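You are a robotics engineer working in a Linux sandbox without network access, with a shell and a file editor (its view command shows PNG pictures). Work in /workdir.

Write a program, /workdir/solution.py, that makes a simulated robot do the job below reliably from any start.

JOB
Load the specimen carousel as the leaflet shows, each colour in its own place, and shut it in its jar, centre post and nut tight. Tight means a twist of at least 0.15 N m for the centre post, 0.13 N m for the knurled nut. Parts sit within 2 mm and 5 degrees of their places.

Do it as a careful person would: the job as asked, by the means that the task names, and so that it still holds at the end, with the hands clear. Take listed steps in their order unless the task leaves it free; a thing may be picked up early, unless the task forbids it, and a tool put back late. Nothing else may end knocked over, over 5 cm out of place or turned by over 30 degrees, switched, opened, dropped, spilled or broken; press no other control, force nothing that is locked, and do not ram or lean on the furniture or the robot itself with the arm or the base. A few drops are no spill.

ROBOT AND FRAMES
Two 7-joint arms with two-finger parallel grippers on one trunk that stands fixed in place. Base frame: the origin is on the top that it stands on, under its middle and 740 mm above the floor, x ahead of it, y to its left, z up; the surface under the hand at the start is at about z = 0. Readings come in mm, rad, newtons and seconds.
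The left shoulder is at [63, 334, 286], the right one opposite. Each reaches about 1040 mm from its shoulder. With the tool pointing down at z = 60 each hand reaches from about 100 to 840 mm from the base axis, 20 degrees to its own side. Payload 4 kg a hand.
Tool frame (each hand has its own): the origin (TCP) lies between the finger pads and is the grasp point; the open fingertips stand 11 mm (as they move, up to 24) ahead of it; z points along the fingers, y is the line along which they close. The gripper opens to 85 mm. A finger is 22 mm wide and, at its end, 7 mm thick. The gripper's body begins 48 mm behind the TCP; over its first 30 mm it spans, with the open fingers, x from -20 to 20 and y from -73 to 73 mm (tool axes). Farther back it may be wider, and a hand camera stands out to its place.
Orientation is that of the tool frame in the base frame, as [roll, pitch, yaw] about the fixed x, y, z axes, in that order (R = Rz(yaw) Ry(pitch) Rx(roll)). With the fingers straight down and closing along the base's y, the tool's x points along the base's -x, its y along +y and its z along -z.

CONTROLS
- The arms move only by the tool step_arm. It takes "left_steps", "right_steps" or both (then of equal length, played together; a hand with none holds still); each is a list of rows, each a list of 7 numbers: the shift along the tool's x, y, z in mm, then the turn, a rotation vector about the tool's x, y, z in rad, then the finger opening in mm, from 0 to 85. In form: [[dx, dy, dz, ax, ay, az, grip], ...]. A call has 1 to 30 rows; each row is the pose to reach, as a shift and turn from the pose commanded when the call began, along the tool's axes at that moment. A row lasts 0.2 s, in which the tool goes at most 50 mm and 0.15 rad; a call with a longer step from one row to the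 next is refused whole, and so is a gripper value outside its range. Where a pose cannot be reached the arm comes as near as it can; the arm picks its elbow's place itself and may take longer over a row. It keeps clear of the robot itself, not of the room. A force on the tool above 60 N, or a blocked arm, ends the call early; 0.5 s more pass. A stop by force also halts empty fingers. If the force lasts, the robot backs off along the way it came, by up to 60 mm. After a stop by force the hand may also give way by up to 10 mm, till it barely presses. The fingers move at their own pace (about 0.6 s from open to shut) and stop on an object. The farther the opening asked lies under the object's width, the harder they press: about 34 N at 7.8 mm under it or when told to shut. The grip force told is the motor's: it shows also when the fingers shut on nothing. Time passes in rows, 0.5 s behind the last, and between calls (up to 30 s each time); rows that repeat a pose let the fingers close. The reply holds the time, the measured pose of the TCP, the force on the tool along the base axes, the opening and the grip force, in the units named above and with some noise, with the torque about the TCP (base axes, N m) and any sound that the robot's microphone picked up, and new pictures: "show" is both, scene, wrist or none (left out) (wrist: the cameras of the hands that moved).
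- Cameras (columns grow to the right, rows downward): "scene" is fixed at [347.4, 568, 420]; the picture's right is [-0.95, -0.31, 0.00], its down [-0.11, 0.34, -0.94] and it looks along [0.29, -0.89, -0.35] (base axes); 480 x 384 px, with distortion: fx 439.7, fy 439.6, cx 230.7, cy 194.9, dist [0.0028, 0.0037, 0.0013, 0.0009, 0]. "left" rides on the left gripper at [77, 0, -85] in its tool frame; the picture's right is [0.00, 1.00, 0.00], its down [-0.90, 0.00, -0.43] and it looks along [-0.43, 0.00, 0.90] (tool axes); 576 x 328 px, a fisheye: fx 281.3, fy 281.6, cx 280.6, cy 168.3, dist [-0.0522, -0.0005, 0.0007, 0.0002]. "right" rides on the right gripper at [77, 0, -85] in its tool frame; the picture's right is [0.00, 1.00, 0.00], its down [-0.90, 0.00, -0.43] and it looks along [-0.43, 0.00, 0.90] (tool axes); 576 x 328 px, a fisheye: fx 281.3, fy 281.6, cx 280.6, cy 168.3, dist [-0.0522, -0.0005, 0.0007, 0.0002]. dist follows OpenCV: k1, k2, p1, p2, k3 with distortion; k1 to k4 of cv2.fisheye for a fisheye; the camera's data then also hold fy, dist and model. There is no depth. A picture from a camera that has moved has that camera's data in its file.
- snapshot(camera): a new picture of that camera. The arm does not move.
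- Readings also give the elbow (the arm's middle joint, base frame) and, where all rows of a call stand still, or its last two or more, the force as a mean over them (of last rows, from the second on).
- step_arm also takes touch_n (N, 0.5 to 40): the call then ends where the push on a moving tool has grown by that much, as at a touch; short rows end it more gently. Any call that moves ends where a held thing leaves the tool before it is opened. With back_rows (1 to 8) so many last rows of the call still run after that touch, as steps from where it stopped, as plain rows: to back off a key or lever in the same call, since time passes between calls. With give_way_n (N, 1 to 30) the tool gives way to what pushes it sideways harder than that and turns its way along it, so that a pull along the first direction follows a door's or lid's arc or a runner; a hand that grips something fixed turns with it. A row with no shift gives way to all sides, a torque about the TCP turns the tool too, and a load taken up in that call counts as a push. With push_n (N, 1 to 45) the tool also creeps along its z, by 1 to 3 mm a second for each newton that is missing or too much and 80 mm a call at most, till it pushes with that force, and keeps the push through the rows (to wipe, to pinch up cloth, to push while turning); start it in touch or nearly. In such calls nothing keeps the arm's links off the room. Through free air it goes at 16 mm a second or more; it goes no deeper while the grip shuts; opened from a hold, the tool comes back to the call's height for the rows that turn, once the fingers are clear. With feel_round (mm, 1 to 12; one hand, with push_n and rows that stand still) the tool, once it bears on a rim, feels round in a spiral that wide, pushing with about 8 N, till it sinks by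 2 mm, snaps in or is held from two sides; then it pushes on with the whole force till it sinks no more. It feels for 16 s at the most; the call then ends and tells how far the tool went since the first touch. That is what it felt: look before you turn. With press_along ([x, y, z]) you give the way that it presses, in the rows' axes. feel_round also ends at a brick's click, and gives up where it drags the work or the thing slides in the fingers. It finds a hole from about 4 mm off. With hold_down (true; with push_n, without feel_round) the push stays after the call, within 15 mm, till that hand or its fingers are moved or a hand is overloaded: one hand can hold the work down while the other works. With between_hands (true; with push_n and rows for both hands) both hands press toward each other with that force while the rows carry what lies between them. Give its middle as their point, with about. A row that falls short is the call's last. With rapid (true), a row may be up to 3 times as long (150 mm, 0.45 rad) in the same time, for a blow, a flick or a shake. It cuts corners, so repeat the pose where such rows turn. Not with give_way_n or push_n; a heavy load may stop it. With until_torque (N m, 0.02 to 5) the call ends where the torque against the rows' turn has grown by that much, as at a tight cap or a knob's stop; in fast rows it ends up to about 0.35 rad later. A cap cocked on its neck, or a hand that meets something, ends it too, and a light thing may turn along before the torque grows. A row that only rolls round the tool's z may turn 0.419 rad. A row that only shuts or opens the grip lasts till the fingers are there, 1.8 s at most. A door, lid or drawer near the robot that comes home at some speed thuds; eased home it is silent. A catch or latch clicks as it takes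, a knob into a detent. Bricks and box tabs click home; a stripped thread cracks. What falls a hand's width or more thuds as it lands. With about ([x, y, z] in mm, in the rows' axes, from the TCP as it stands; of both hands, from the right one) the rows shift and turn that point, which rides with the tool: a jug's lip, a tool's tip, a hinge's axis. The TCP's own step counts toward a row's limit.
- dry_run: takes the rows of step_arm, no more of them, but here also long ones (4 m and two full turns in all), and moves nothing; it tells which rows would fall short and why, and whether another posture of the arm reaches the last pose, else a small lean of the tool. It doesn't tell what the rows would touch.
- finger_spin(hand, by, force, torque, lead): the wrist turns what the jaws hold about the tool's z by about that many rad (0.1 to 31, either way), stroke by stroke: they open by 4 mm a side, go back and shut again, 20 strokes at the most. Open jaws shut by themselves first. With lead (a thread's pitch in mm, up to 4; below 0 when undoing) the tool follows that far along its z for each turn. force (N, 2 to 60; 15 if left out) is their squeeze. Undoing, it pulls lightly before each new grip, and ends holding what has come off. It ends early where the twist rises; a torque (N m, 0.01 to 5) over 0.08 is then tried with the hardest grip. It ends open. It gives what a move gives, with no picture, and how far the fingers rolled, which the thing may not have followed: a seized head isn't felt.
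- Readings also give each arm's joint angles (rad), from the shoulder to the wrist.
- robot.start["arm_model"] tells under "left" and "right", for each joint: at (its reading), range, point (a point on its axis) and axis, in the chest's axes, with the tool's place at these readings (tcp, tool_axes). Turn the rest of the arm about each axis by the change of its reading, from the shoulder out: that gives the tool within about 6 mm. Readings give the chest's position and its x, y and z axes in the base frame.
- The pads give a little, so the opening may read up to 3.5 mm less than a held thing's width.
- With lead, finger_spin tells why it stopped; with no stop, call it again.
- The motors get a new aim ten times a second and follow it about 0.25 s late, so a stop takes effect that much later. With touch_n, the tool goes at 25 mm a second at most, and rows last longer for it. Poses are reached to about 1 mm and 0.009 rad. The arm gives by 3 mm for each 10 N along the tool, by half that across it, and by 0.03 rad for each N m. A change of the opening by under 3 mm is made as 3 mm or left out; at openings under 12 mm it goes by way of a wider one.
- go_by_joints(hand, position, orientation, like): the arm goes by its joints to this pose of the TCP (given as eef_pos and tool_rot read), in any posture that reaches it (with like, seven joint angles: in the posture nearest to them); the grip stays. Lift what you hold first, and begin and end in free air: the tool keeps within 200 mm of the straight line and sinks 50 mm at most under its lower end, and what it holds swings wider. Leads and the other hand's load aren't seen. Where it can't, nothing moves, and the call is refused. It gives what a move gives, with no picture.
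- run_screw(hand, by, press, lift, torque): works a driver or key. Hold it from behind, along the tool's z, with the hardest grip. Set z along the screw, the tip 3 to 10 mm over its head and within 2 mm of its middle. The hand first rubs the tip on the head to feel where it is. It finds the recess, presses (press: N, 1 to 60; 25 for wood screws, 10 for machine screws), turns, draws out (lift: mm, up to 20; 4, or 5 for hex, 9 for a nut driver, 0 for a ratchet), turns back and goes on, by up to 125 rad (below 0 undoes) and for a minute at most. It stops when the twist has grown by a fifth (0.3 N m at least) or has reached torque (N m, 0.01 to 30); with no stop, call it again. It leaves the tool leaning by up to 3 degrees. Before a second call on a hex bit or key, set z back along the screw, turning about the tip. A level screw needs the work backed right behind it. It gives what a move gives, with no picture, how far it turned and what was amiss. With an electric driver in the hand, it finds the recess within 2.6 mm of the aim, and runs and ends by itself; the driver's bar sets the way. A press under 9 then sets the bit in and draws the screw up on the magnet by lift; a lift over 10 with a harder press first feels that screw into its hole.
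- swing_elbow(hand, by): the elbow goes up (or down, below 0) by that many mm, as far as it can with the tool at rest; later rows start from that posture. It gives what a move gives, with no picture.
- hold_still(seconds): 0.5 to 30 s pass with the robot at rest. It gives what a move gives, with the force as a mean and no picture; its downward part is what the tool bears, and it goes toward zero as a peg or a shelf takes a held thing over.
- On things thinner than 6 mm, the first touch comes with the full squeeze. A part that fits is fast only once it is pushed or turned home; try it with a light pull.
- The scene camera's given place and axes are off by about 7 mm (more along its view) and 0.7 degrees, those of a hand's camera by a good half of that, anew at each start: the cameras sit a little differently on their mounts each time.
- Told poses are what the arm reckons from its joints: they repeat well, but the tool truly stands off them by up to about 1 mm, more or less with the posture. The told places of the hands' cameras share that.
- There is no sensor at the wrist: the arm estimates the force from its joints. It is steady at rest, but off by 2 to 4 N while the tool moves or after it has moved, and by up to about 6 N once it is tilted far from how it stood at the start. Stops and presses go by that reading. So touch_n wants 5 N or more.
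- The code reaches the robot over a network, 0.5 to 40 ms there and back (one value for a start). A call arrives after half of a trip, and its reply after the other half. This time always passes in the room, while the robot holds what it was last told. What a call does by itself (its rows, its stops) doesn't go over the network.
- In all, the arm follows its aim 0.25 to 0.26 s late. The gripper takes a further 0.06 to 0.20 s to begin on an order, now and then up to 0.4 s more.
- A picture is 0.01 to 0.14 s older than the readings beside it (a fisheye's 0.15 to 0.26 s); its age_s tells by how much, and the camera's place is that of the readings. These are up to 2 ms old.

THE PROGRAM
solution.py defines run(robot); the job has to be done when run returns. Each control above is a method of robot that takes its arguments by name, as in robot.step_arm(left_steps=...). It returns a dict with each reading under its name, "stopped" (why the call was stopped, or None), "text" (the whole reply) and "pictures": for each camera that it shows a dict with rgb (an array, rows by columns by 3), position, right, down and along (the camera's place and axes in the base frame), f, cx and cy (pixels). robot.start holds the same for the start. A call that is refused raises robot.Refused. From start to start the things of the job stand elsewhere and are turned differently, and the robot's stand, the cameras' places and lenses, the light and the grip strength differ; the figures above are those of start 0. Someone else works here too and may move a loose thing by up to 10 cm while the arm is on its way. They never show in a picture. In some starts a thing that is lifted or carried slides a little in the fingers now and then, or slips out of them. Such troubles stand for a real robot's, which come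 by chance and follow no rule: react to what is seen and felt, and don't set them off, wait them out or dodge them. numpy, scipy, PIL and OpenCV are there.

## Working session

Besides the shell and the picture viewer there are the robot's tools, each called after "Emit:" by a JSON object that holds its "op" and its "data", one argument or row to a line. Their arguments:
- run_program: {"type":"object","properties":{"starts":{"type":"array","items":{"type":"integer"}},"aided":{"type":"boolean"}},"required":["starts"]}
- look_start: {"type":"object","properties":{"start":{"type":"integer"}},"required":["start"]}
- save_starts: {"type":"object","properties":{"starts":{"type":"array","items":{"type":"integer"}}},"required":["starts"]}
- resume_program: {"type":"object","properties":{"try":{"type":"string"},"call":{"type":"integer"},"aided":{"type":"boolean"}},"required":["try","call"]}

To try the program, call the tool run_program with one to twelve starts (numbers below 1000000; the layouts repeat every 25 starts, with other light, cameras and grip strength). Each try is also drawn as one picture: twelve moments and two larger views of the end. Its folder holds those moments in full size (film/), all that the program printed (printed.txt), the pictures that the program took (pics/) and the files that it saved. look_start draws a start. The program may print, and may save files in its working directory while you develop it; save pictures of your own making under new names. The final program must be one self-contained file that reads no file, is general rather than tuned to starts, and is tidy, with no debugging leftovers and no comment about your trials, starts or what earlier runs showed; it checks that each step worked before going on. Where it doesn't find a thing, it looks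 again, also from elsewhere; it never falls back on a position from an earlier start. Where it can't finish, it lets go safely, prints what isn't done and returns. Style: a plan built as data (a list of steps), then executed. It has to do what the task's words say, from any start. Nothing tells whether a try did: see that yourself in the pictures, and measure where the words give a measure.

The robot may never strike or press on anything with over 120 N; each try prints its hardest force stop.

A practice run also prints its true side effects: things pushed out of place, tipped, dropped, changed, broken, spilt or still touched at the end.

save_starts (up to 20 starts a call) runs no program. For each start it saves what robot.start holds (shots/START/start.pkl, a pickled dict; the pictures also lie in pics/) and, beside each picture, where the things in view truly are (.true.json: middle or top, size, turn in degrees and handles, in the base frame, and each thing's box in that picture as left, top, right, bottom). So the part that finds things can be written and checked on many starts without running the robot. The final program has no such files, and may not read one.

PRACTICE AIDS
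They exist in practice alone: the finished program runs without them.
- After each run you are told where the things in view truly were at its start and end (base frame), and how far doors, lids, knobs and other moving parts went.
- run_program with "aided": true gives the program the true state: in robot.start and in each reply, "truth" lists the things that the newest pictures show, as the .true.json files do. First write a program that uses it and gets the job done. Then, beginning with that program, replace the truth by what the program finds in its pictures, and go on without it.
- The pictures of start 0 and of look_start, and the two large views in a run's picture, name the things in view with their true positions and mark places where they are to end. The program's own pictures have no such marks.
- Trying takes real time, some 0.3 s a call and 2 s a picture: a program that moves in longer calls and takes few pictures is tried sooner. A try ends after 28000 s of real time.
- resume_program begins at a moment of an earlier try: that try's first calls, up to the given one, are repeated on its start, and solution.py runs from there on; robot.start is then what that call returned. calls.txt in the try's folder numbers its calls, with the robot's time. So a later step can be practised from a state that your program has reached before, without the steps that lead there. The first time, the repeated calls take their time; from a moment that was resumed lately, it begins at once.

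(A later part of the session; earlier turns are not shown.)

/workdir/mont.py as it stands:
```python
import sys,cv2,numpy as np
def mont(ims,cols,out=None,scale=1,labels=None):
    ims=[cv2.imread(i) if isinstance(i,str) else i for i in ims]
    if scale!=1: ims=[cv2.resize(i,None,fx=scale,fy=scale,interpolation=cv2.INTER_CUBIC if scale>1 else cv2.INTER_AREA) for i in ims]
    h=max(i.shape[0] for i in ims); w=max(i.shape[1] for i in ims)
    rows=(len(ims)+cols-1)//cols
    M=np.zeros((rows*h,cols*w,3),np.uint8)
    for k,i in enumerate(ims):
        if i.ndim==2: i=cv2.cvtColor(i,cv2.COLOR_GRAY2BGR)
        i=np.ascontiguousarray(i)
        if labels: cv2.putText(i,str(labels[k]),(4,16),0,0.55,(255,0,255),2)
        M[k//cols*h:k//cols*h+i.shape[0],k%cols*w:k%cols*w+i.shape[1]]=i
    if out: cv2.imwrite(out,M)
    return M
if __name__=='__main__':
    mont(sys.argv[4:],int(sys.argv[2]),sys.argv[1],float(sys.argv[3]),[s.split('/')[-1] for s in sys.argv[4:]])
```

```bash
cd /workdir; ls; wc -l src/*; nproc; free -g
```

```text
camlib.py
ex1.py
ex2.py
ex3.py
ex4.py
ex5.py
fitlib.py
geo1.py
geo2.pkl
geo2.py
geo3.py
leaf.py
mlib.py
mont.py
pics
runs
shots
solution.py
src
start0
t1.py
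t2.py
tlib.py
up.py
v
  139 src/a_head.py
  308 src/b_see.py
   66 src/c_find.py
  513 total
2
               total        used        free      shared  buff/cache   available
Mem:               3           0           3           0           0           3
Swap:              0           0           0
```

```bash
cd /workdir; cat src/a_head.py src/b_see.py
```

```text
"""Load the specimen carousel as its leaflet shows and shut it in its jar.

The right hand does the work and looks with its own camera. Every part is a turned shape, so it is
found and measured by fitting its outline to the edges in the pictures. Lengths are in mm, and a
pose is a 4 x 4 matrix in the base frame.
"""
from dataclasses import dataclass
from functools import cached_property

import cv2
import numpy as np
from scipy.ndimage import gaussian_filter1d, maximum_filter
from scipy.optimize import least_squares
from scipy.spatial.transform import Rotation

# ---------------------------------------------------------------- the parts


@dataclass(frozen=True)
class Shape:
    """A turned part. Heights count from the face that it rests on."""
    drums: tuple        # its cylinders: (radius, bottom, top)
    marks: tuple        # further circles on its top faces: (radius, height)
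    face: tuple         # the top face that shows its colour: (inner radius, outer radius, height)
    width: float = 0    # between the fingers
    tips: float = 0     # height of the fingertips when it is held

    @property
    def radius(self):
        return max(drum[0] for drum in self.drums)

    @property
    def top(self):
        return max(drum[2] for drum in self.drums)

    @property
    def bottom(self):
        return min(drum[1] for drum in self.drums)


SHAPES = {
    "base": Shape(((95, 0, 15), (4, 15, 55)), (), (55, 95, 15)),
    "plate": Shape(((80, 0, 10), (11, 10, 24)), ((4.4, 24),), (50, 80, 10), 22, 12),
    "post": Shape(((10, 0, 22), (3, 22, 52)), (), (4, 10, 22), 20, 5),
    "mount": Shape(((12.5, 0, 19),), ((4.6, 19),), (5.5, 12.5, 19), 25, 8),
    "collar": Shape(((15, 0, 10),), ((10.5, 10),), (10.5, 15, 10), 30, 1.5),
    "stub": Shape(((9, 0, 6), (8, 6, 10), (1.6, -8, 0)), (), (0, 8, 10), 18, 1.5),
    "lid": Shape(((88, 0, 55), (12, 55, 68)), ((3.5, 68),), (4.5, 12, 68), 24, 57),
    "nut": Shape(((15, 0, 16),), (), (0, 15, 16), 30, 3),
}
SEAL = (87.5, 16)           # the red ring on the base: radius, height
KEY_CIRCLE = 42             # the key pin and its red-ringed hole lie this far from the axis
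KEY_RING, KEY_PIN_TOP = 5.8, 31
PLATE_SEAT, PLATE_TOP, RACK_TOP = 20, 30, 12

# ---------------------------------------------------------------- geometry

UP = np.array([0.0, 0.0, 1.0])


def pose_of(position, axes=np.eye(3)):
    pose = np.eye(4)
    pose[:3, :3], pose[:3, 3] = axes, position
    return pose


def moved(pose, points):
    return np.asarray(points, float) @ pose[:3, :3].T + pose[:3, 3]


def turn(vector):
    return Rotation.from_rotvec(vector).as_matrix()


def unit(vector):
    return vector / np.maximum(np.linalg.norm(vector, axis=-1, keepdims=True), 1e-9)


def wrapped(angle):
    return (angle + np.pi) % (2 * np.pi) - np.pi


def polar(radius, angle, height=0.0):
    return np.stack(np.broadcast_arrays(radius * np.cos(angle), radius * np.sin(angle), height), -1)


def circle(radius, height, spacing=1.2, most=120):
    """Points on a level circle about the z axis, and its direction at each."""
    angles = np.linspace(0, 2 * np.pi, int(np.clip(2 * np.pi * radius / spacing, 16, most)), endpoint=False)
    return polar(radius, angles, height), polar(1.0, angles + np.pi / 2)


def hidden(drums, points, eye):
    """Which points the drums hide from the eye, all in the drums' own frame."""
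    ray = eye - points
    covered = np.zeros(len(points), bool)
    rise = np.where(np.abs(ray[:, 2]) < 1e-6, 1e-6, ray[:, 2])
    nearest = -(points[:, :2] * ray[:, :2]).sum(1) / np.maximum((ray[:, :2] ** 2).sum(1), 1e-9)
    for radius, bottom, top in drums:
        ends = (np.array([[bottom + 0.2], [top - 0.2]]) - points[:, 2]) / rise
        first, last = np.maximum(ends.min(0), 0), np.minimum(ends.max(0), 1)
        closest = points[:, :2] + np.clip(nearest, first, last)[:, None] * ray[:, :2]
        covered |= (first < last) & (np.linalg.norm(closest, axis=1) < radius - 0.2)
    return covered


def outline(shape, eye):
    """The edges of a shape that show from the eye, in its own frame: points and directions."""
    bearing, distance = np.arctan2(eye[1], eye[0]), np.hypot(eye[0], eye[1])
    pieces = [circle(*mark) for mark in shape.marks if eye[2] > mark[1]]
    for radius, bottom, top in shape.drums:
        spread = np.arccos(min(radius / max(distance, 1e-6), 1))
        for height, face_shows in ((top, eye[2] > top), (bottom, eye[2] < bottom)):
            points, directions = circle(radius, height)
            shows = face_shows | (np.abs(wrapped(np.arctan2(points[:, 1], points[:, 0]) - bearing)) < spread)
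            pieces.append((points[shows], directions[shows]))
        count = int((top - bottom) * distance / np.linalg.norm(eye) / 1.2)
        for side in (-spread, spread) if spread and count else ():
            heights = bottom + (top - bottom) * (np.arange(count) + 0.5) / count
            pieces.append((polar(radius, bearing + side, heights), np.tile(UP, (count, 1))))
    points, directions = (np.concatenate(column) for column in zip(*pieces))
    shows = ~hidden(shape.drums, points, eye)
    return points[shows], directions[shows]


def tip_lead(opening):
    """How far the fingertips stand ahead of the TCP; they swing on links 57 mm long."""
    return np.sqrt(57 ** 2 - (opening / 2 - 5) ** 2) - 32.4


def finger_blocks(opening):
    """The corners of the convex blocks that make up both fingers, in the tool frame."""
    gap, tip = opening / 2, tip_lead(opening)
    profiles = [(11, [(gap, tip), (gap + 8, tip), (gap + 15, tip - 16), (gap + 16, tip - 40), (gap, tip - 40)]),
                (14, [(gap, tip - 38), (gap + 16, tip - 34), (gap + 33, tip - 46), (gap + 33, tip - 60), (gap, tip - 60)]),
                (20, [(gap + 1, tip - 40), (gap + 14, tip - 40), (22, -78), (5, -78)]),
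                (11, [(gap + 20, tip - 48), (gap + 33, tip - 46), (72, -68 - opening / 5), (50, -85)])]
    return [np.array([(x, side * y, z) for x in (-half, half) for y, z in profile])
            for half, profile in profiles for side in (-1, 1)]


# ---------------------------------------------------------------- pictures


class Camera:
    """The hand's fisheye: its lens, its place on the tool and the colour it gives the bench."""

    def __init__(self, picture, tool):
        self.focal = np.array([picture["f"], picture["fy"]])
        self.middle = np.array([picture["cx"], picture["cy"]])
        self.bend = np.r_[picture["dist"][::-1], 1.0]
        axes = Rotation.from_matrix(np.column_stack([picture[name] for name in ("right", "down", "along")]))
        self.mount = np.linalg.inv(tool) @ pose_of(picture["position"], axes.as_matrix())
        self.grey = np.full(3, 140, np.float32)
        rows, columns = picture["rgb"].shape[:2]
        self.field = np.zeros((rows, columns), np.uint8)
        cv2.circle(self.field, tuple(int(v) for v in self.middle), int(0.485 * columns), 1, -1)
        self.field[:2] = self.field[-2:] = 0

    def pixels(self, points):
        off_axis = np.maximum(np.hypot(points[..., 0], points[..., 1]), 1e-9)
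        angle = np.minimum(np.arctan2(off_axis, points[..., 2]), 1.6)
        scale = angle * np.polyval(self.bend, angle ** 2) / off_axis
        return points[..., :2] * scale[..., None] * self.focal + self.middle

    def clear_of_fingers(self, opening):
        mask = self.field.copy()
        for block in finger_blocks(opening):
            edges = np.linspace(block[:, None], block[None], 4).reshape(-1, 3)
            hull = cv2.convexHull(self.pixels(moved(np.linalg.inv(self.mount), edges)).round().astype(np.int32))
            cv2.fillConvexPoly(mask, hull, 0)
        return mask


def sample(image, pixels, method=cv2.INTER_LINEAR):
    grid = pixels.astype(np.float32).reshape(-1, pixels.shape[-2], 2)
    return cv2.remap(image, grid, None, method).reshape(pixels.shape[:-1] + image.shape[2:])


class View:
    """One picture, with the pose of the tool when it was taken."""

    def __init__(self, camera, rgb, tool, opening):
        self.camera, self.rgb, self.tool, self.opening = camera, rgb, tool, opening

    @cached_property
    def image(self):
        """The colours, scaled so that the bench is (1, 1, 1)."""
        return self.rgb.astype(np.float32) / self.camera.grey

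    @cached_property
    def slopes(self):
        smooth = cv2.GaussianBlur(self.image, (0, 0), 0.8)
        return [cv2.Sobel(smooth, -1, *order, scale=1 / 8) for order in ((1, 0), (0, 1))]

    @cached_property
    def clear(self):
        return self.camera.clear_of_fingers(self.opening)

    @property
    def eye(self):
        return self.tool @ self.camera.mount

    def project(self, points):
        return self.camera.pixels(moved(np.linalg.inv(self.eye), points))

    def sees(self, pixels):
        return sample(self.clear, pixels, cv2.INTER_NEAREST) > 0

    def across(self, points, directions):
        """Where an edge lies in the picture, and the direction across it there."""
        pixels = self.project(points)
        along = unit(self.project(points + 0.1 * directions) - pixels)
        return pixels, np.column_stack([along[:, 1], -along[:, 0]])

    def level(self, xs, ys, height):
        """The picture as a map of a level plane, indexed [x, y], and where the map is valid."""
        pixels = self.project(np.stack(np.broadcast_arrays(xs[:, None], ys[None], height), -1))
        return sample(self.image, pixels), self.sees(pixels)

    def colours(self, points):
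        pixels = self.project(points)
        return sample(self.image, pixels)[self.sees(pixels)]


def redness(colours):
    return (colours[..., 0] - colours[..., 1]) / (colours[..., 0] + colours[..., 1] + 0.5)


@dataclass
class Trace:
    """What a picture shows along an expected edge."""
    view: View
    points: np.ndarray      # the model points whose edge was found
    pixels: np.ndarray
    normals: np.ndarray
    sought: int             # how many model points were in sight

    def misfit(self, pose):
        return ((self.view.project(moved(pose, self.points)) - self.pixels) * self.normals).sum(1)


def trace(view, pose, points, directions, reach, sort="edge"):
    """Look across an expected line, up to reach pixels, for an edge or for the middle of a red stripe."""
    pixels, normals = view.across(moved(pose, points), directions @ pose[:3, :3].T)
    offsets = np.arange(-reach - 2, reach + 2.01, 0.25)
    lines = pixels[:, None] + offsets[:, None] * normals[:, None]
    if not len(lines):
        return Trace(view, points, pixels, normals, 0)
    colours = sample(view.image, lines)
    if sort == "stripe":
        strength, least = gaussian_filter1d(redness(colours), 3, axis=1), 0.06
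    else:
        strength, least = 4 * np.linalg.norm(gaussian_filter1d(colours, 2, axis=1, order=1), axis=2), 0.035
    offsets, strength = offsets[7:-7], strength[:, 7:-7]
    before, at, after = strength[:, :-2], strength[:, 1:-1], strength[:, 2:]
    peaks = np.where((at >= before) & (at >= after), at, 0)
    best = np.arange(len(lines)), (peaks * np.exp(-0.7 * (offsets[1:-1] / reach) ** 2)).argmax(1)
    shift = (before[best] - after[best]) / (2 * (before[best] + after[best] - 2 * at[best]) - 1e-9)
    found = pixels + (offsets[1:-1][best[1]] + 0.25 * np.clip(shift, -1, 1))[:, None] * normals
    in_sight = view.sees(lines).all(1)
    good = in_sight & (peaks[best] > least)
    return Trace(view, points[good], found[good], normals[good], int(in_sight.sum()))


def shifted(pose, change, axes=np.eye(3)):
    """The pose after a shift along, and a turn about, the given axes."""
    return pose_of(pose[:3, 3] + axes @ change[:3], turn(axes @ change[3:]) @ pose[:3, :3])


def settle(tracer, pose, leeway, reaches, axes=np.eye(3), expected=None):
    """Fit a pose to what tracer(pose, reach) finds; leeway tells how far each of its six values may stray.

    Returns the pose and the share of the lines in sight that the pictures bear out."""
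    expected = pose if expected is None else expected
    leeway = np.asarray(leeway, float)
    basis = np.diag(leeway)[:, leeway > 0]
    start = np.r_[axes.T @ (pose[:3, 3] - expected[:3, 3]),
                  axes.T @ Rotation.from_matrix(pose[:3, :3] @ expected[:3, :3].T).as_rotvec()]
    values = np.linalg.pinv(basis) @ start
    for reach in reaches:
        traces = tracer(shifted(expected, basis @ values, axes), reach)

        def misfits(trial):
            at = shifted(expected, basis @ trial, axes)
            return np.concatenate([t.misfit(at) for t in traces])

        for _ in range(3):
            errors = misfits(values)
            slopes = np.column_stack([(misfits(values + step) - errors) / 1e-3 for step in 1e-3 * np.eye(len(values))])
            weights = 1 / (1 + (errors / (0.3 * reach)) ** 2)
            values = values - np.linalg.solve(slopes.T @ (weights[:, None] * slopes) + np.eye(len(values)),
                                              slopes.T @ (weights * errors) + values)
    borne_out = (np.abs(misfits(values)) < 0.9).sum() / max(sum(t.sought for t in traces), 25)
    return shifted(expected, basis @ values, axes), borne_out


def outline_from(view, shape, pose):
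    return outline(shape, moved(np.linalg.inv(pose), view.eye[:3, 3]))


def best_shift(views, shape, pose, shifts):
    """The pose under the one of the shifts that lays the shape's outline best on the pictures' edges."""
    total, count = np.zeros(len(shifts)), np.zeros(len(shifts))
    for view in views:
        points, directions = outline_from(view, shape, pose)
        points = moved(pose, points)
        normals = view.across(points, directions @ pose[:3, :3].T)[1]
        pixels = view.project(points + shifts[:, None])
        strength = np.linalg.norm(sum(sample(slope, pixels) * normals[:, [k]] for k, slope in enumerate(view.slopes)), axis=2)
        in_sight = view.sees(pixels)
        total += (in_sight * strength / (strength + 0.1)).sum(1)
        count += in_sight.sum(1)
    return pose_of(pose[:3, 3] + shifts[np.argmax(total / (count + 20))], pose[:3, :3])


def grid(span, step, first=np.eye(3)[0], second=np.eye(3)[1]):
    values = np.arange(-span, span + step / 2, step)
    return (values[:, None, None] * first + values[None, :, None] * second).reshape(-1, 3)


def shape_tracer(views, shape):
    return lambda pose, reach: [trace(view, pose, *outline_from(view, shape, pose), reach) for view in views]


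def fit_standing(views, shape, pose, span=4):
    """Measure where a part stands whose level is known."""
    pose = best_shift(views, shape, pose, grid(span, 0.5))
    return settle(shape_tracer(views, shape), pose, (3, 3, 0, 0, 0, 0), (1.5, 1.25))


# ---------------------------------------------------------------- the base and the plate


def seal_traces(views, pose, reach, occluders=()):
    traces = []
    for view in views:
        points, directions = circle(*SEAL)
        shows = in_the_open(view, moved(pose, points), occluders)
        traces.append(trace(view, pose, points[shows], directions[shows], reach, "stripe"))
    return traces


def in_the_open(view, points, occluders):
    """Which points are not hidden by one of the (shape, pose) pairs."""
    shows = np.ones(len(points), bool)
    for shape, pose in occluders:
        inverse = np.linalg.inv(pose)
        drums = [(radius + 1.5, bottom, top + 1) for radius, bottom, top in shape.drums]
        shows &= ~hidden(drums, moved(inverse, points), moved(inverse, view.eye[:3, 3]))
    return shows


def plate_traces(views, pose, reach, occluders=()):
    """The plate's rim and the red ring round its key hole, which lies on the pose's x axis."""
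    radius, _, top = SHAPES["plate"].drums[0]
    ring, ring_directions = circle(KEY_RING, top)
    lines = [(*circle(radius, top), "edge"), (ring + (KEY_CIRCLE, 0, 0), ring_directions, "stripe")]
    traces = []
    for view in views:
        for points, directions, sort in lines:
            shows = in_the_open(view, moved(pose, points), occluders)
            traces.append(trace(view, pose, points[shows], directions[shows], reach, sort))
    return traces


def key_bearing(views, centre, mark):
    """The bearing about centre at which the red mark, given as points about its own middle, shows best."""
    bearings = np.radians(np.arange(0, 360, 0.5))
    total, count = np.zeros(len(bearings)), np.zeros(len(bearings))
    for view in views:
        pixels = view.project(centre + polar(KEY_CIRCLE, bearings)[:, None] + mark)
        in_sight = view.sees(pixels)
        total += (redness(sample(view.image, pixels)) * in_sight).sum(1)
        count += in_sight.sum(1)
    red = total / (count + 0.1 * len(mark))
    excess = np.maximum(red - (red.max() + np.median(red)) / 2, 0)
    excess *= np.abs(wrapped(bearings - bearings[red.argmax()])) < 0.2
    return np.angle(excess @ np.exp(1j * bearings)), red.max() - np.median(red)


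def key_pin_bearing(views, centre):
    mark = np.concatenate([circle(2.2, height)[0] for height in np.linspace(PLATE_SEAT + 1, KEY_PIN_TOP, 5)])
    return key_bearing(views, centre, mark)


def key_hole_bearing(views, centre):
    return key_bearing(views, centre, circle(KEY_RING, SHAPES["plate"].drums[0][2])[0])


def ring_kernel(radius):
    offsets = np.arange(-int(radius) - 3, int(radius) + 4)
    spots = offsets[:, None] + 1j * offsets[None]
    weights = np.exp(-0.5 * (np.abs(spots) - radius) ** 2)
    return (weights / weights.sum()).astype(np.float32), np.angle(spots)


def convolved(image, kernel):
    return cv2.filter2D(image.astype(np.float32), -1, kernel.astype(np.float32), borderType=cv2.BORDER_CONSTANT)


def find_seal(views, centre, span):
    """The middle of the base, by its red ring, and how well that shows."""
    xs, ys = (np.arange(c - span - 100, c + span + 100) for c in centre[:2])
    kernel = ring_kernel(SEAL[0])[0]
    best, place = 0, None
    for view in views:
        image, valid = view.level(xs, ys, SEAL[1])
        red = redness(image)
        stripe = np.clip(cv2.GaussianBlur(red, (0, 0), 1.5) - cv2.GaussianBlur(red, (0, 0), 6), 0, 0.04) * valid
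        score = convolved(stripe / 0.04, kernel)
        i, j = np.unravel_index(score.argmax(), score.shape)
        if score[i, j] > best:
            best, place = score[i, j], np.array([xs[i], ys[j], 0])
    return place, best


def bench_colour(views, base):
    around = np.concatenate([circle(radius, 0)[0] for radius in range(115, 160, 5)]) + base
    raw = []
    for view in views:
        pixels = view.project(around)
        raw.append(sample(view.rgb, pixels)[view.sees(pixels)])
    return np.median(np.concatenate(raw), axis=0).astype(np.float32)


def calibrate(views, base):
    """Correct the camera's place on the tool from pictures of the base's red ring.

    Returns the middle of the base and the share of the ring that the pictures bear out."""
    camera = views[0].camera
    given, leeway = camera.mount, np.array([4, 4, 4, 0.007, 0.007, 0.007])

    def adopt(values):
        camera.mount = given @ shifted(np.eye(4), values[:6] * leeway)
        return pose_of(base + np.r_[values[6:], 0])

    def misfits(values):
        pose = adopt(values)
        return np.concatenate([t.misfit(pose) for t in traces] + [values[:6]])

    values = np.zeros(8)
    for reach in (14, 8, 4, 2, 2):
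        traces = seal_traces(views, adopt(values), reach)
        values = least_squares(misfits, values, loss="soft_l1", f_scale=0.4).x
    borne_out = min((np.abs(t.misfit(adopt(values))) < 1).sum() / max(t.sought, 1) for t in traces if t.sought > 30)
    return adopt(values)[:3, 3], borne_out
```

```bash
cd /workdir; cat src/c_find.py tlib.py mlib.py t2.py
```

```text
# ---------------------------------------------------------------- telling the parts apart

# hue in degrees with its leeway, then the ranges of saturation and of brightness (the bench has 1)
PAINTS = {
    "yellow": (54, 12, (0.45, 1), (0.6, 9)), "orange": (27, 11, (0.45, 1), (0.6, 9)),
    "red": (3, 11, (0.45, 1), (0.5, 9)), "pink": (345, 14, (0.15, 0.45), (0.8, 9)),
    "purple": (283, 20, (0.3, 1), (0.4, 9)), "blue": (228, 18, (0.3, 1), (0.4, 9)),
    "teal": (178, 18, (0.3, 1), (0.5, 9)), "green": (125, 22, (0.25, 1), (0.4, 9)),
    "brass": (48, 11, (0.3, 1), (0.5, 9)), "copper": (27, 11, (0.25, 1), (0.5, 9)),
    "white": (0, 999, (0, 0.13), (0.95, 9)), "black": (0, 999, (0, 0.25), (0, 0.6)),
}


def tint(colours):
    """Hue, saturation and brightness of a patch; highlights have little say in it."""
    chroma = colours @ np.exp(2j * np.pi / 3 * np.arange(3))
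    brightness = colours.max(1)
    return (np.degrees(np.angle(chroma.sum())) % 360,
            np.percentile(np.abs(chroma) / (brightness + 0.1), 70), np.median(brightness))


def within(value, low, high, fade):
    return np.exp(-(max(low - value, value - high, 0) / fade) ** 2)


def paint_match(colours, paint):
    hue, saturation, brightness = tint(colours)
    wanted, leeway, saturations, brightnesses = PAINTS[paint]
    off = abs((hue - wanted + 180) % 360 - 180)
    return within(off, 0, leeway / 2, leeway) * within(saturation, *saturations, 0.08) * within(brightness, *brightnesses, 0.15)


def coat(view, shape, pose):
    """The colours of the part's face and of the wall below it."""
    inner, outer, height = shape.face
    depth = height - next(bottom for _, bottom, top in shape.drums if top == height)
    face = [circle(radius, height, 3)[0] for radius in np.linspace(inner + 1, outer - 1, 3)]
    wall = [circle(outer, height - share * depth, 3)[0] for share in (0.2, 0.4, 0.6)]
    points = np.concatenate(face + wall)
    shows = ~hidden(shape.drums, points, moved(np.linalg.inv(pose), view.eye[:3, 3]))
    return view.colours(moved(pose, points[shows])) if shows.any() else np.zeros((0, 3))


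def circle_map(view, xs, ys, radius, height):
    """For each spot of a level plane, how much of a circle about it runs along edges, and how much is in sight."""
    image, valid = view.level(xs, ys, height)
    image = cv2.GaussianBlur(image, (0, 0), 0.8)
    slope = cv2.Sobel(image, -1, 0, 1, scale=1 / 8) + 1j * cv2.Sobel(image, -1, 1, 0, scale=1 / 8)
    lie = (slope ** 2).sum(2) / ((np.abs(slope) ** 2).sum(2) + 0.025 ** 2) * valid
    weights, angles = ring_kernel(radius)
    return (convolved(lie.real, weights * np.cos(2 * angles)) + convolved(lie.imag, weights * np.sin(2 * angles)),
            convolved(valid, weights))


def candidates(views, shape, centre, span):
    """Spots within span of centre, and on its level, at which the circles of the shape's top show."""
    reach = int(span + shape.radius + 4)
    xs, ys = (np.arange(-reach, reach + 1) + c for c in centre[:2])
    rings = [(shape.face[1], shape.face[2]), *shape.marks]
    maps = [circle_map(view, xs, ys, radius, centre[2] + height) for view in views for radius, height in rings]
    score = sum(m[0] for m in maps) / (sum(m[1] for m in maps) + 0.2 * len(rings))
    peaks = np.argwhere((score == maximum_filter(score, 9)) & (score > 0.2))
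    spots = [np.array([xs[i], ys[j], centre[2]]) for i, j in sorted(peaks, key=lambda ij: -score[tuple(ij)])]
    return [spot for spot in spots if np.abs(spot - centre).max() <= span][:150]
import glob,json,pickle,sys,time,cv2,numpy as np
np.set_printoptions(precision=2,suppress=True,linewidth=200)
for f in sorted(glob.glob('/workdir/src/[a-y]_*.py')): exec(compile(open(f).read(),f,'exec'))
from mont import mont
NOM=pose_of([77,0,-85],np.array([[0,1,0],[-0.9026,0,-0.4305],[-0.4305,0,0.9026]]).T)
def pic(png):
    j=json.load(open(png[:-4]+'.json')); j['rgb']=cv2.imread(png)[...,::-1].copy(); return j
def toolof(j):
    return pose_of(j['position'],Rotation.from_matrix(np.column_stack([j[n] for n in('right','down','along')])).as_matrix())@np.linalg.inv(NOM)
def loadrun(d,openings):
    J=[pic(f) for f in sorted(glob.glob(d+'/pics/*_right.png'))[1:]]
    cam=Camera(J[0],toolof(J[0])); return cam,[View(cam,j['rgb'],toolof(j),w) for j,w in zip(J,openings)]
def truth(s):
    T={}
    for c in ['scene','left','right']:
        for t in json.load(open(f'/workdir/shots/{s%25}/pics/000_{c}.true.json'))['things']: T[tuple(t['centre'])]=t
    return list(T.values())
def draw(view,items,scale=3,box=None,mask=False,gain=1):
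    im=np.clip(view.image[...,::-1]*140*gain,0,255).astype(np.uint8)
    if mask: im[cv2.morphologyEx(view.clear,cv2.MORPH_GRADIENT,np.ones((2,2)))>0]=(0,255,0)
    P=[view.project(moved(p,outline_from(view,s,p)[0])) for s,p in items]
    if box is None: x0=y0=0
    else:
        c=P[0].mean(0) if box[0] is None else box[:2]; h=box[2]; x0,y0=int(c[0]-h),int(c[1]-h)
        im=cv2.warpAffine(im,np.float32([[1,0,-x0],[0,1,-y0]]),(2*h,2*h))
    im=cv2.resize(im,None,fx=scale,fy=scale,interpolation=cv2.INTER_CUBIC)
    for p in P:
        for u,v in p: cv2.circle(im,(int((u-x0+.5)*scale),int((v-y0+.5)*scale)),1 if scale>4 else 0,(255,0,255) if scale<5 else (255,255,0),-1)
    return im
def dataset(s):
    cam,V=loadrun(f'runs/009_start{s}',[85]*3+[44]*3+[85]*6+[30])
    b,sc=find_seal(V[:2],(560,-350),200); cam.grey=bench_colour(V[:2],b)
    for v in V: v.__dict__.pop('image',None)
    m0=cam.mount; b,ok=calibrate(V[:2]+V[6:9],b)
    for v in V: v.__dict__.pop('clear',None)
    return cam,V,b,sc,ok,np.linalg.inv(m0)@cam.mount
import numpy as np, pickle
from scipy.spatial.transform import Rotation as Rot
np.set_printoptions(precision=2,suppress=True,linewidth=200)
DOWN=np.diag([-1.,1,-1])
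def Rz(a): return Rot.from_euler('z',a).as_matrix()
def Ry(a): return Rot.from_euler('y',a).as_matrix()
def att(yaw,tilt=0):
    "camera behind the tool, looking along heading yaw; tilt>0 points the fingers forward"
    return Rz(np.radians(yaw))@Ry(-np.radians(tilt))@DOWN
CAM=np.array([77,0,-85.])
import builtins,time
LOG=open('log.txt','w')
T0=time.time()
def print(*a): builtins.print('[%d]'%(time.time()-T0),*a,file=LOG,flush=True)
class Arm:
    def __init__(s,robot,side):
        s.r=robot; s.side=side; s.last=robot.start; s.grip=85; s.log=[]; s.cp,s.cR=s.p,s.R
    @property
    def p(s): return np.array(s.last[s.side+'_eef_pos'])
    @property
    def R(s): return Rot.from_euler('xyz',s.last[s.side+'_tool_rot']).as_matrix()
    @property
    def q(s): return np.array(s.last[s.side+'_joint angles'])
    def rows(s,p,R,v=40,w=0.14,grip=None):
        d=s.cR.T@(np.array(p,float)-s.cp); a=Rot.from_matrix(s.cR.T@R).as_rotvec()
        n=max(1,int(np.ceil(max(np.linalg.norm(d)/v,np.linalg.norm(a)/w))))
        g=s.grip if grip is None else grip
        return [[*(d*k/n),*(a*k/n),g] for k in range(1,n+1)]
    def step(s,rows,**kw):
        s.last=s.r.step_arm(**{s.side+'_steps':[[float(x) for x in r] for r in rows]},**kw); s.grip=rows[-1][6]
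        r=rows[-1]
        if s.last['stopped'] or 'push_n' in kw: s.cp,s.cR=s.p,s.R
        else: s.cp,s.cR=s.cp+s.cR@r[:3],s.cR@Rot.from_rotvec(r[3:6]).as_matrix()
        return s.last
    def move(s,p,R=None,v=40,grip=None,**kw):
        R=s.cR if R is None else R
        while True:
            rows=s.rows(p,R,v,grip=grip)
            if len(rows)<=29: s.step(rows+rows[-1:],**kw); break
            s.step(rows[:29],**kw)
            if s.last['stopped']: break
        print('move',np.array(p),'err',s.p-p,np.degrees(Rot.from_matrix(s.R@R.T).as_rotvec()),'q',s.q,'t',s.last['time'])
    def fine(s,p,R=None,n=3,tol=.2):
        for _ in range(n):
            if np.linalg.norm(s.p-p)<tol: break
            s.move(p,R)
    def say(s,tag=''):
        r=s.last; print(tag,'t',r['time'],'p',s.p,'rot',np.array(r[s.side+'_tool_rot']),'F',r[s.side+'_contact_force'],'T',r[s.side+'_ft_torque'],'w',r[s.side+'_width'],r[s.side+'_grasp_force'],'|',' '.join(l for l in r['text'].split('\n') if not l.startswith(('left_','right_','time','chest','right joints'))))
    def jaw(s,g,n=1):
        s.step([[0,0,0,0,0,0,g]]*n); s.say('jaw %s'%g)
    def snap(s,cam=None):
        r=s.r.snapshot(camera=cam or s.side); print('snap'); s.log.append(r); return r
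    def look(s,target,dist,yaw,tilt=0):
        R=att(yaw,tilt); c=np.array(target)-dist*(R@[-0.43,0,0.903]); s.move(c-R@CAM,R); return s.snap()
class Kin:
    def __init__(s,start,side):
        m=start['arm_model'][side]; s.at=np.array(m['at']); s.pt=np.array(m['point']); s.ax=np.array(m['axis']); s.ax/=np.linalg.norm(s.ax,axis=1)[:,None]
        s.lim=np.array(m['range']); s.tcp=np.array(m['tcp']); s.T=np.array(m['tool_axes']).T; s.o=np.array(start['chest position']); s.C=np.array(start['chest axes']).T
    def fk(s,q):
        R=s.C.copy(); t=s.o.copy(); P=[];A=[]
        for i in range(7):
            P.append(R@s.pt[i]+t); A.append(R@s.ax[i]); r=Rot.from_rotvec(s.ax[i]*(q[i]-s.at[i])).as_matrix()
            t=t+R@(s.pt[i]-r@s.pt[i]); R=R@r
        return R@s.tcp+t,R@s.T,np.array(P),np.array(A)
    def ik(s,p,R,q0):
        q=np.array(q0,float)
        for _ in range(100):
            pp,RR,P,A=s.fk(q); e=np.r_[(p-pp)/300,Rot.from_matrix(R@RR.T).as_rotvec()]
            J=np.r_[np.cross(A,pp-P).T/300,A.T]; J[:,2]=0
            dq=J.T@np.linalg.solve(J@J.T+1e-3*np.eye(6),e); q=np.clip(q+dq*min(1,0.3/max(np.abs(dq).max(),1e-9)),s.lim[:,0],s.lim[:,1])
            if np.abs(e).max()<1e-4: break
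        return q,np.abs(e).max()*300
from tlib import *
import collections
S=collections.defaultdict(list)
order=['white','blue','orange','black','yellow','purple','green','pink']
for s in range(101,113):
    cam,V,b,sc,ok,d=dataset(s); T=truth(s)
    mounts=[t for t in T if t['name']=='small mount']; 
    def nm(t):
        return t['name']
    for kind,lvl in (('mount',0),('collar',0),('stub',12),('post',0),('nut',0),('lid',0)):
        t0=time.time(); sh=SHAPES[kind]; C=candidates(V[:3],sh,np.array([640,-300,lvl]),450); out=[]
        for c in C[:25]:
            P,q=fit_standing(V[:3],sh,pose_of(c),2)
            col=np.concatenate([coat(v,sh,P) for v in V[:3]])
            if len(col)>20: out.append((q,P[:3,3],np.array(tint(col))))
        if s in(101,110):
            print(s,kind,len(C),'%.1fs'%(time.time()-t0))
            for q,p,t in sorted(out,key=lambda o:-o[0])[:{'stub':12,'mount':5,'collar':4}.get(kind,3)]: print('   %.2f'%q,p[:2].round(0),t)
    if s==110: break
```

```bash
cd /workdir; ls runs runs/009_start101 runs/009_start101/pics runs/006_start0/pics; cat runs/009_start101/printed.txt | head -20; cat ex5.py; python3 mont.py v/m1.png 3 1 runs/009_start110/pics/*_right.png
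```

```text
runs:
002_start1
004_start0
004_start1
005_start0
005_start1
006_start0
007_start0
008_start0
009_start101
009_start102
009_start103
009_start104
009_start105
009_start106
009_start107
009_start108
009_start109
009_start110
009_start111
009_start112

runs/006_start0/pics:
000_left.json
000_left.png
000_right.json
000_right.png
000_scene.json
000_scene.png
005_right.json
005_right.png
008_right.json
008_right.png
010_right.json
010_right.png
014_right.json
014_right.png
017_right.json
017_right.png
020_right.json
020_right.png
022_right.json
022_right.png
026_right.json
026_right.png
029_right.json
029_right.png
032_right.json
032_right.png
034_right.json
034_right.png
038_right.json
038_right.png
041_right.json
041_right.png
044_right.json
044_right.png
046_right.json
046_right.png
050_right.json
050_right.png
053_right.json
053_right.png
056_right.json
056_right.png
058_right.json
058_right.png
062_right.json
062_right.png
065_right.json
065_right.png
067_right.json
067_right.png
071_right.json
071_right.png
073_right.json
073_right.png
076_right.json
076_right.png

runs/009_start101:
calls.txt
film
film.png
log.txt
pics
printed.txt
solution.py

runs/009_start101/pics:
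000_left.json
000_left.png
000_right.json
000_right.png
000_scene.json
000_scene.png
005_right.json
005_right.png
007_right.json
007_right.png
009_right.json
009_right.png
012_right.json
012_right.png
014_right.json
014_right.png
016_right.json
016_right.png
020_right.json
020_right.png
023_right.json
023_right.png
025_right.json
025_right.png
027_right.json
027_right.png
030_right.json
030_right.png
032_right.json
032_right.png
034_right.json
034_right.png
16:41:00
16:43:52
def run(robot):
    L=Arm(robot,'left'); A=Arm(robot,'right'); K=Kin(robot.start,'right')
    builtins.print(time.strftime('%H:%M:%S'))
    L.move([250,380,330],att(0))
    A.move([A.p[0],A.p[1],400])
    def pose(c,yaw=180,tilt=-25.5):
        R=att(yaw,tilt); return np.array(c)-R@CAM,R
    p,R=pose([440,-170,450]); q,_=K.ik(p,R,[0,0.6,0,1.3,0,1.2,0])
    A.last=robot.go_by_joints(hand='right',position=list(p),orientation=list(Rot.from_matrix(R).as_euler('xyz')),like=list(q)); A.cp,A.cR=p,R
    T=A.snap()['truth']; T=T['things'] if isinstance(T,dict) else T
    A.move(*pose([660,-360,380])); A.snap()
    A.move(*pose([880,-400,320])); A.snap()
    get=lambda n:[np.array(t['centre']) for t in T if t['name']==n]
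    for c in sorted(get('grounding collar'),key=lambda c:-c[0])[:1]+sorted(get('small mount'),key=lambda c:-c[0])[:2]:
        d=c[:2]-[62,-334]; yaw=180+np.degrees(np.arctan2(d[1],d[0])); r=np.linalg.norm(d)
        tilt=-np.degrees(np.arcsin(np.clip((r-700)/330,0,.75))); R=att(yaw,tilt)
        A.move([c[0],c[1],10]-R[:,2]*85,R,grip=44); A.snap()
    A.move([650,-380,150],att(180),grip=85)
    b=get('jar base')[0]
    for yaw in (100,180,260):
        A.move([b[0],b[1],100],att(yaw)); A.snap()
    o=np.array([337,-412,40.]); A.look(o+[25,-20,0],210,-130,10)
    b=get('carousel plate')[0]
    A.move([b[0],b[1],110],att(190)); A.snap()
    s=np.mean(get('pin stub'),0)
    A.move(*pose([s[0],s[1],250],200,-15)); A.snap()
    A.move([*get('pin stub')[0][:2],75],att(200),grip=30); A.snap()
    builtins.print(time.strftime('%H:%M:%S'))
```

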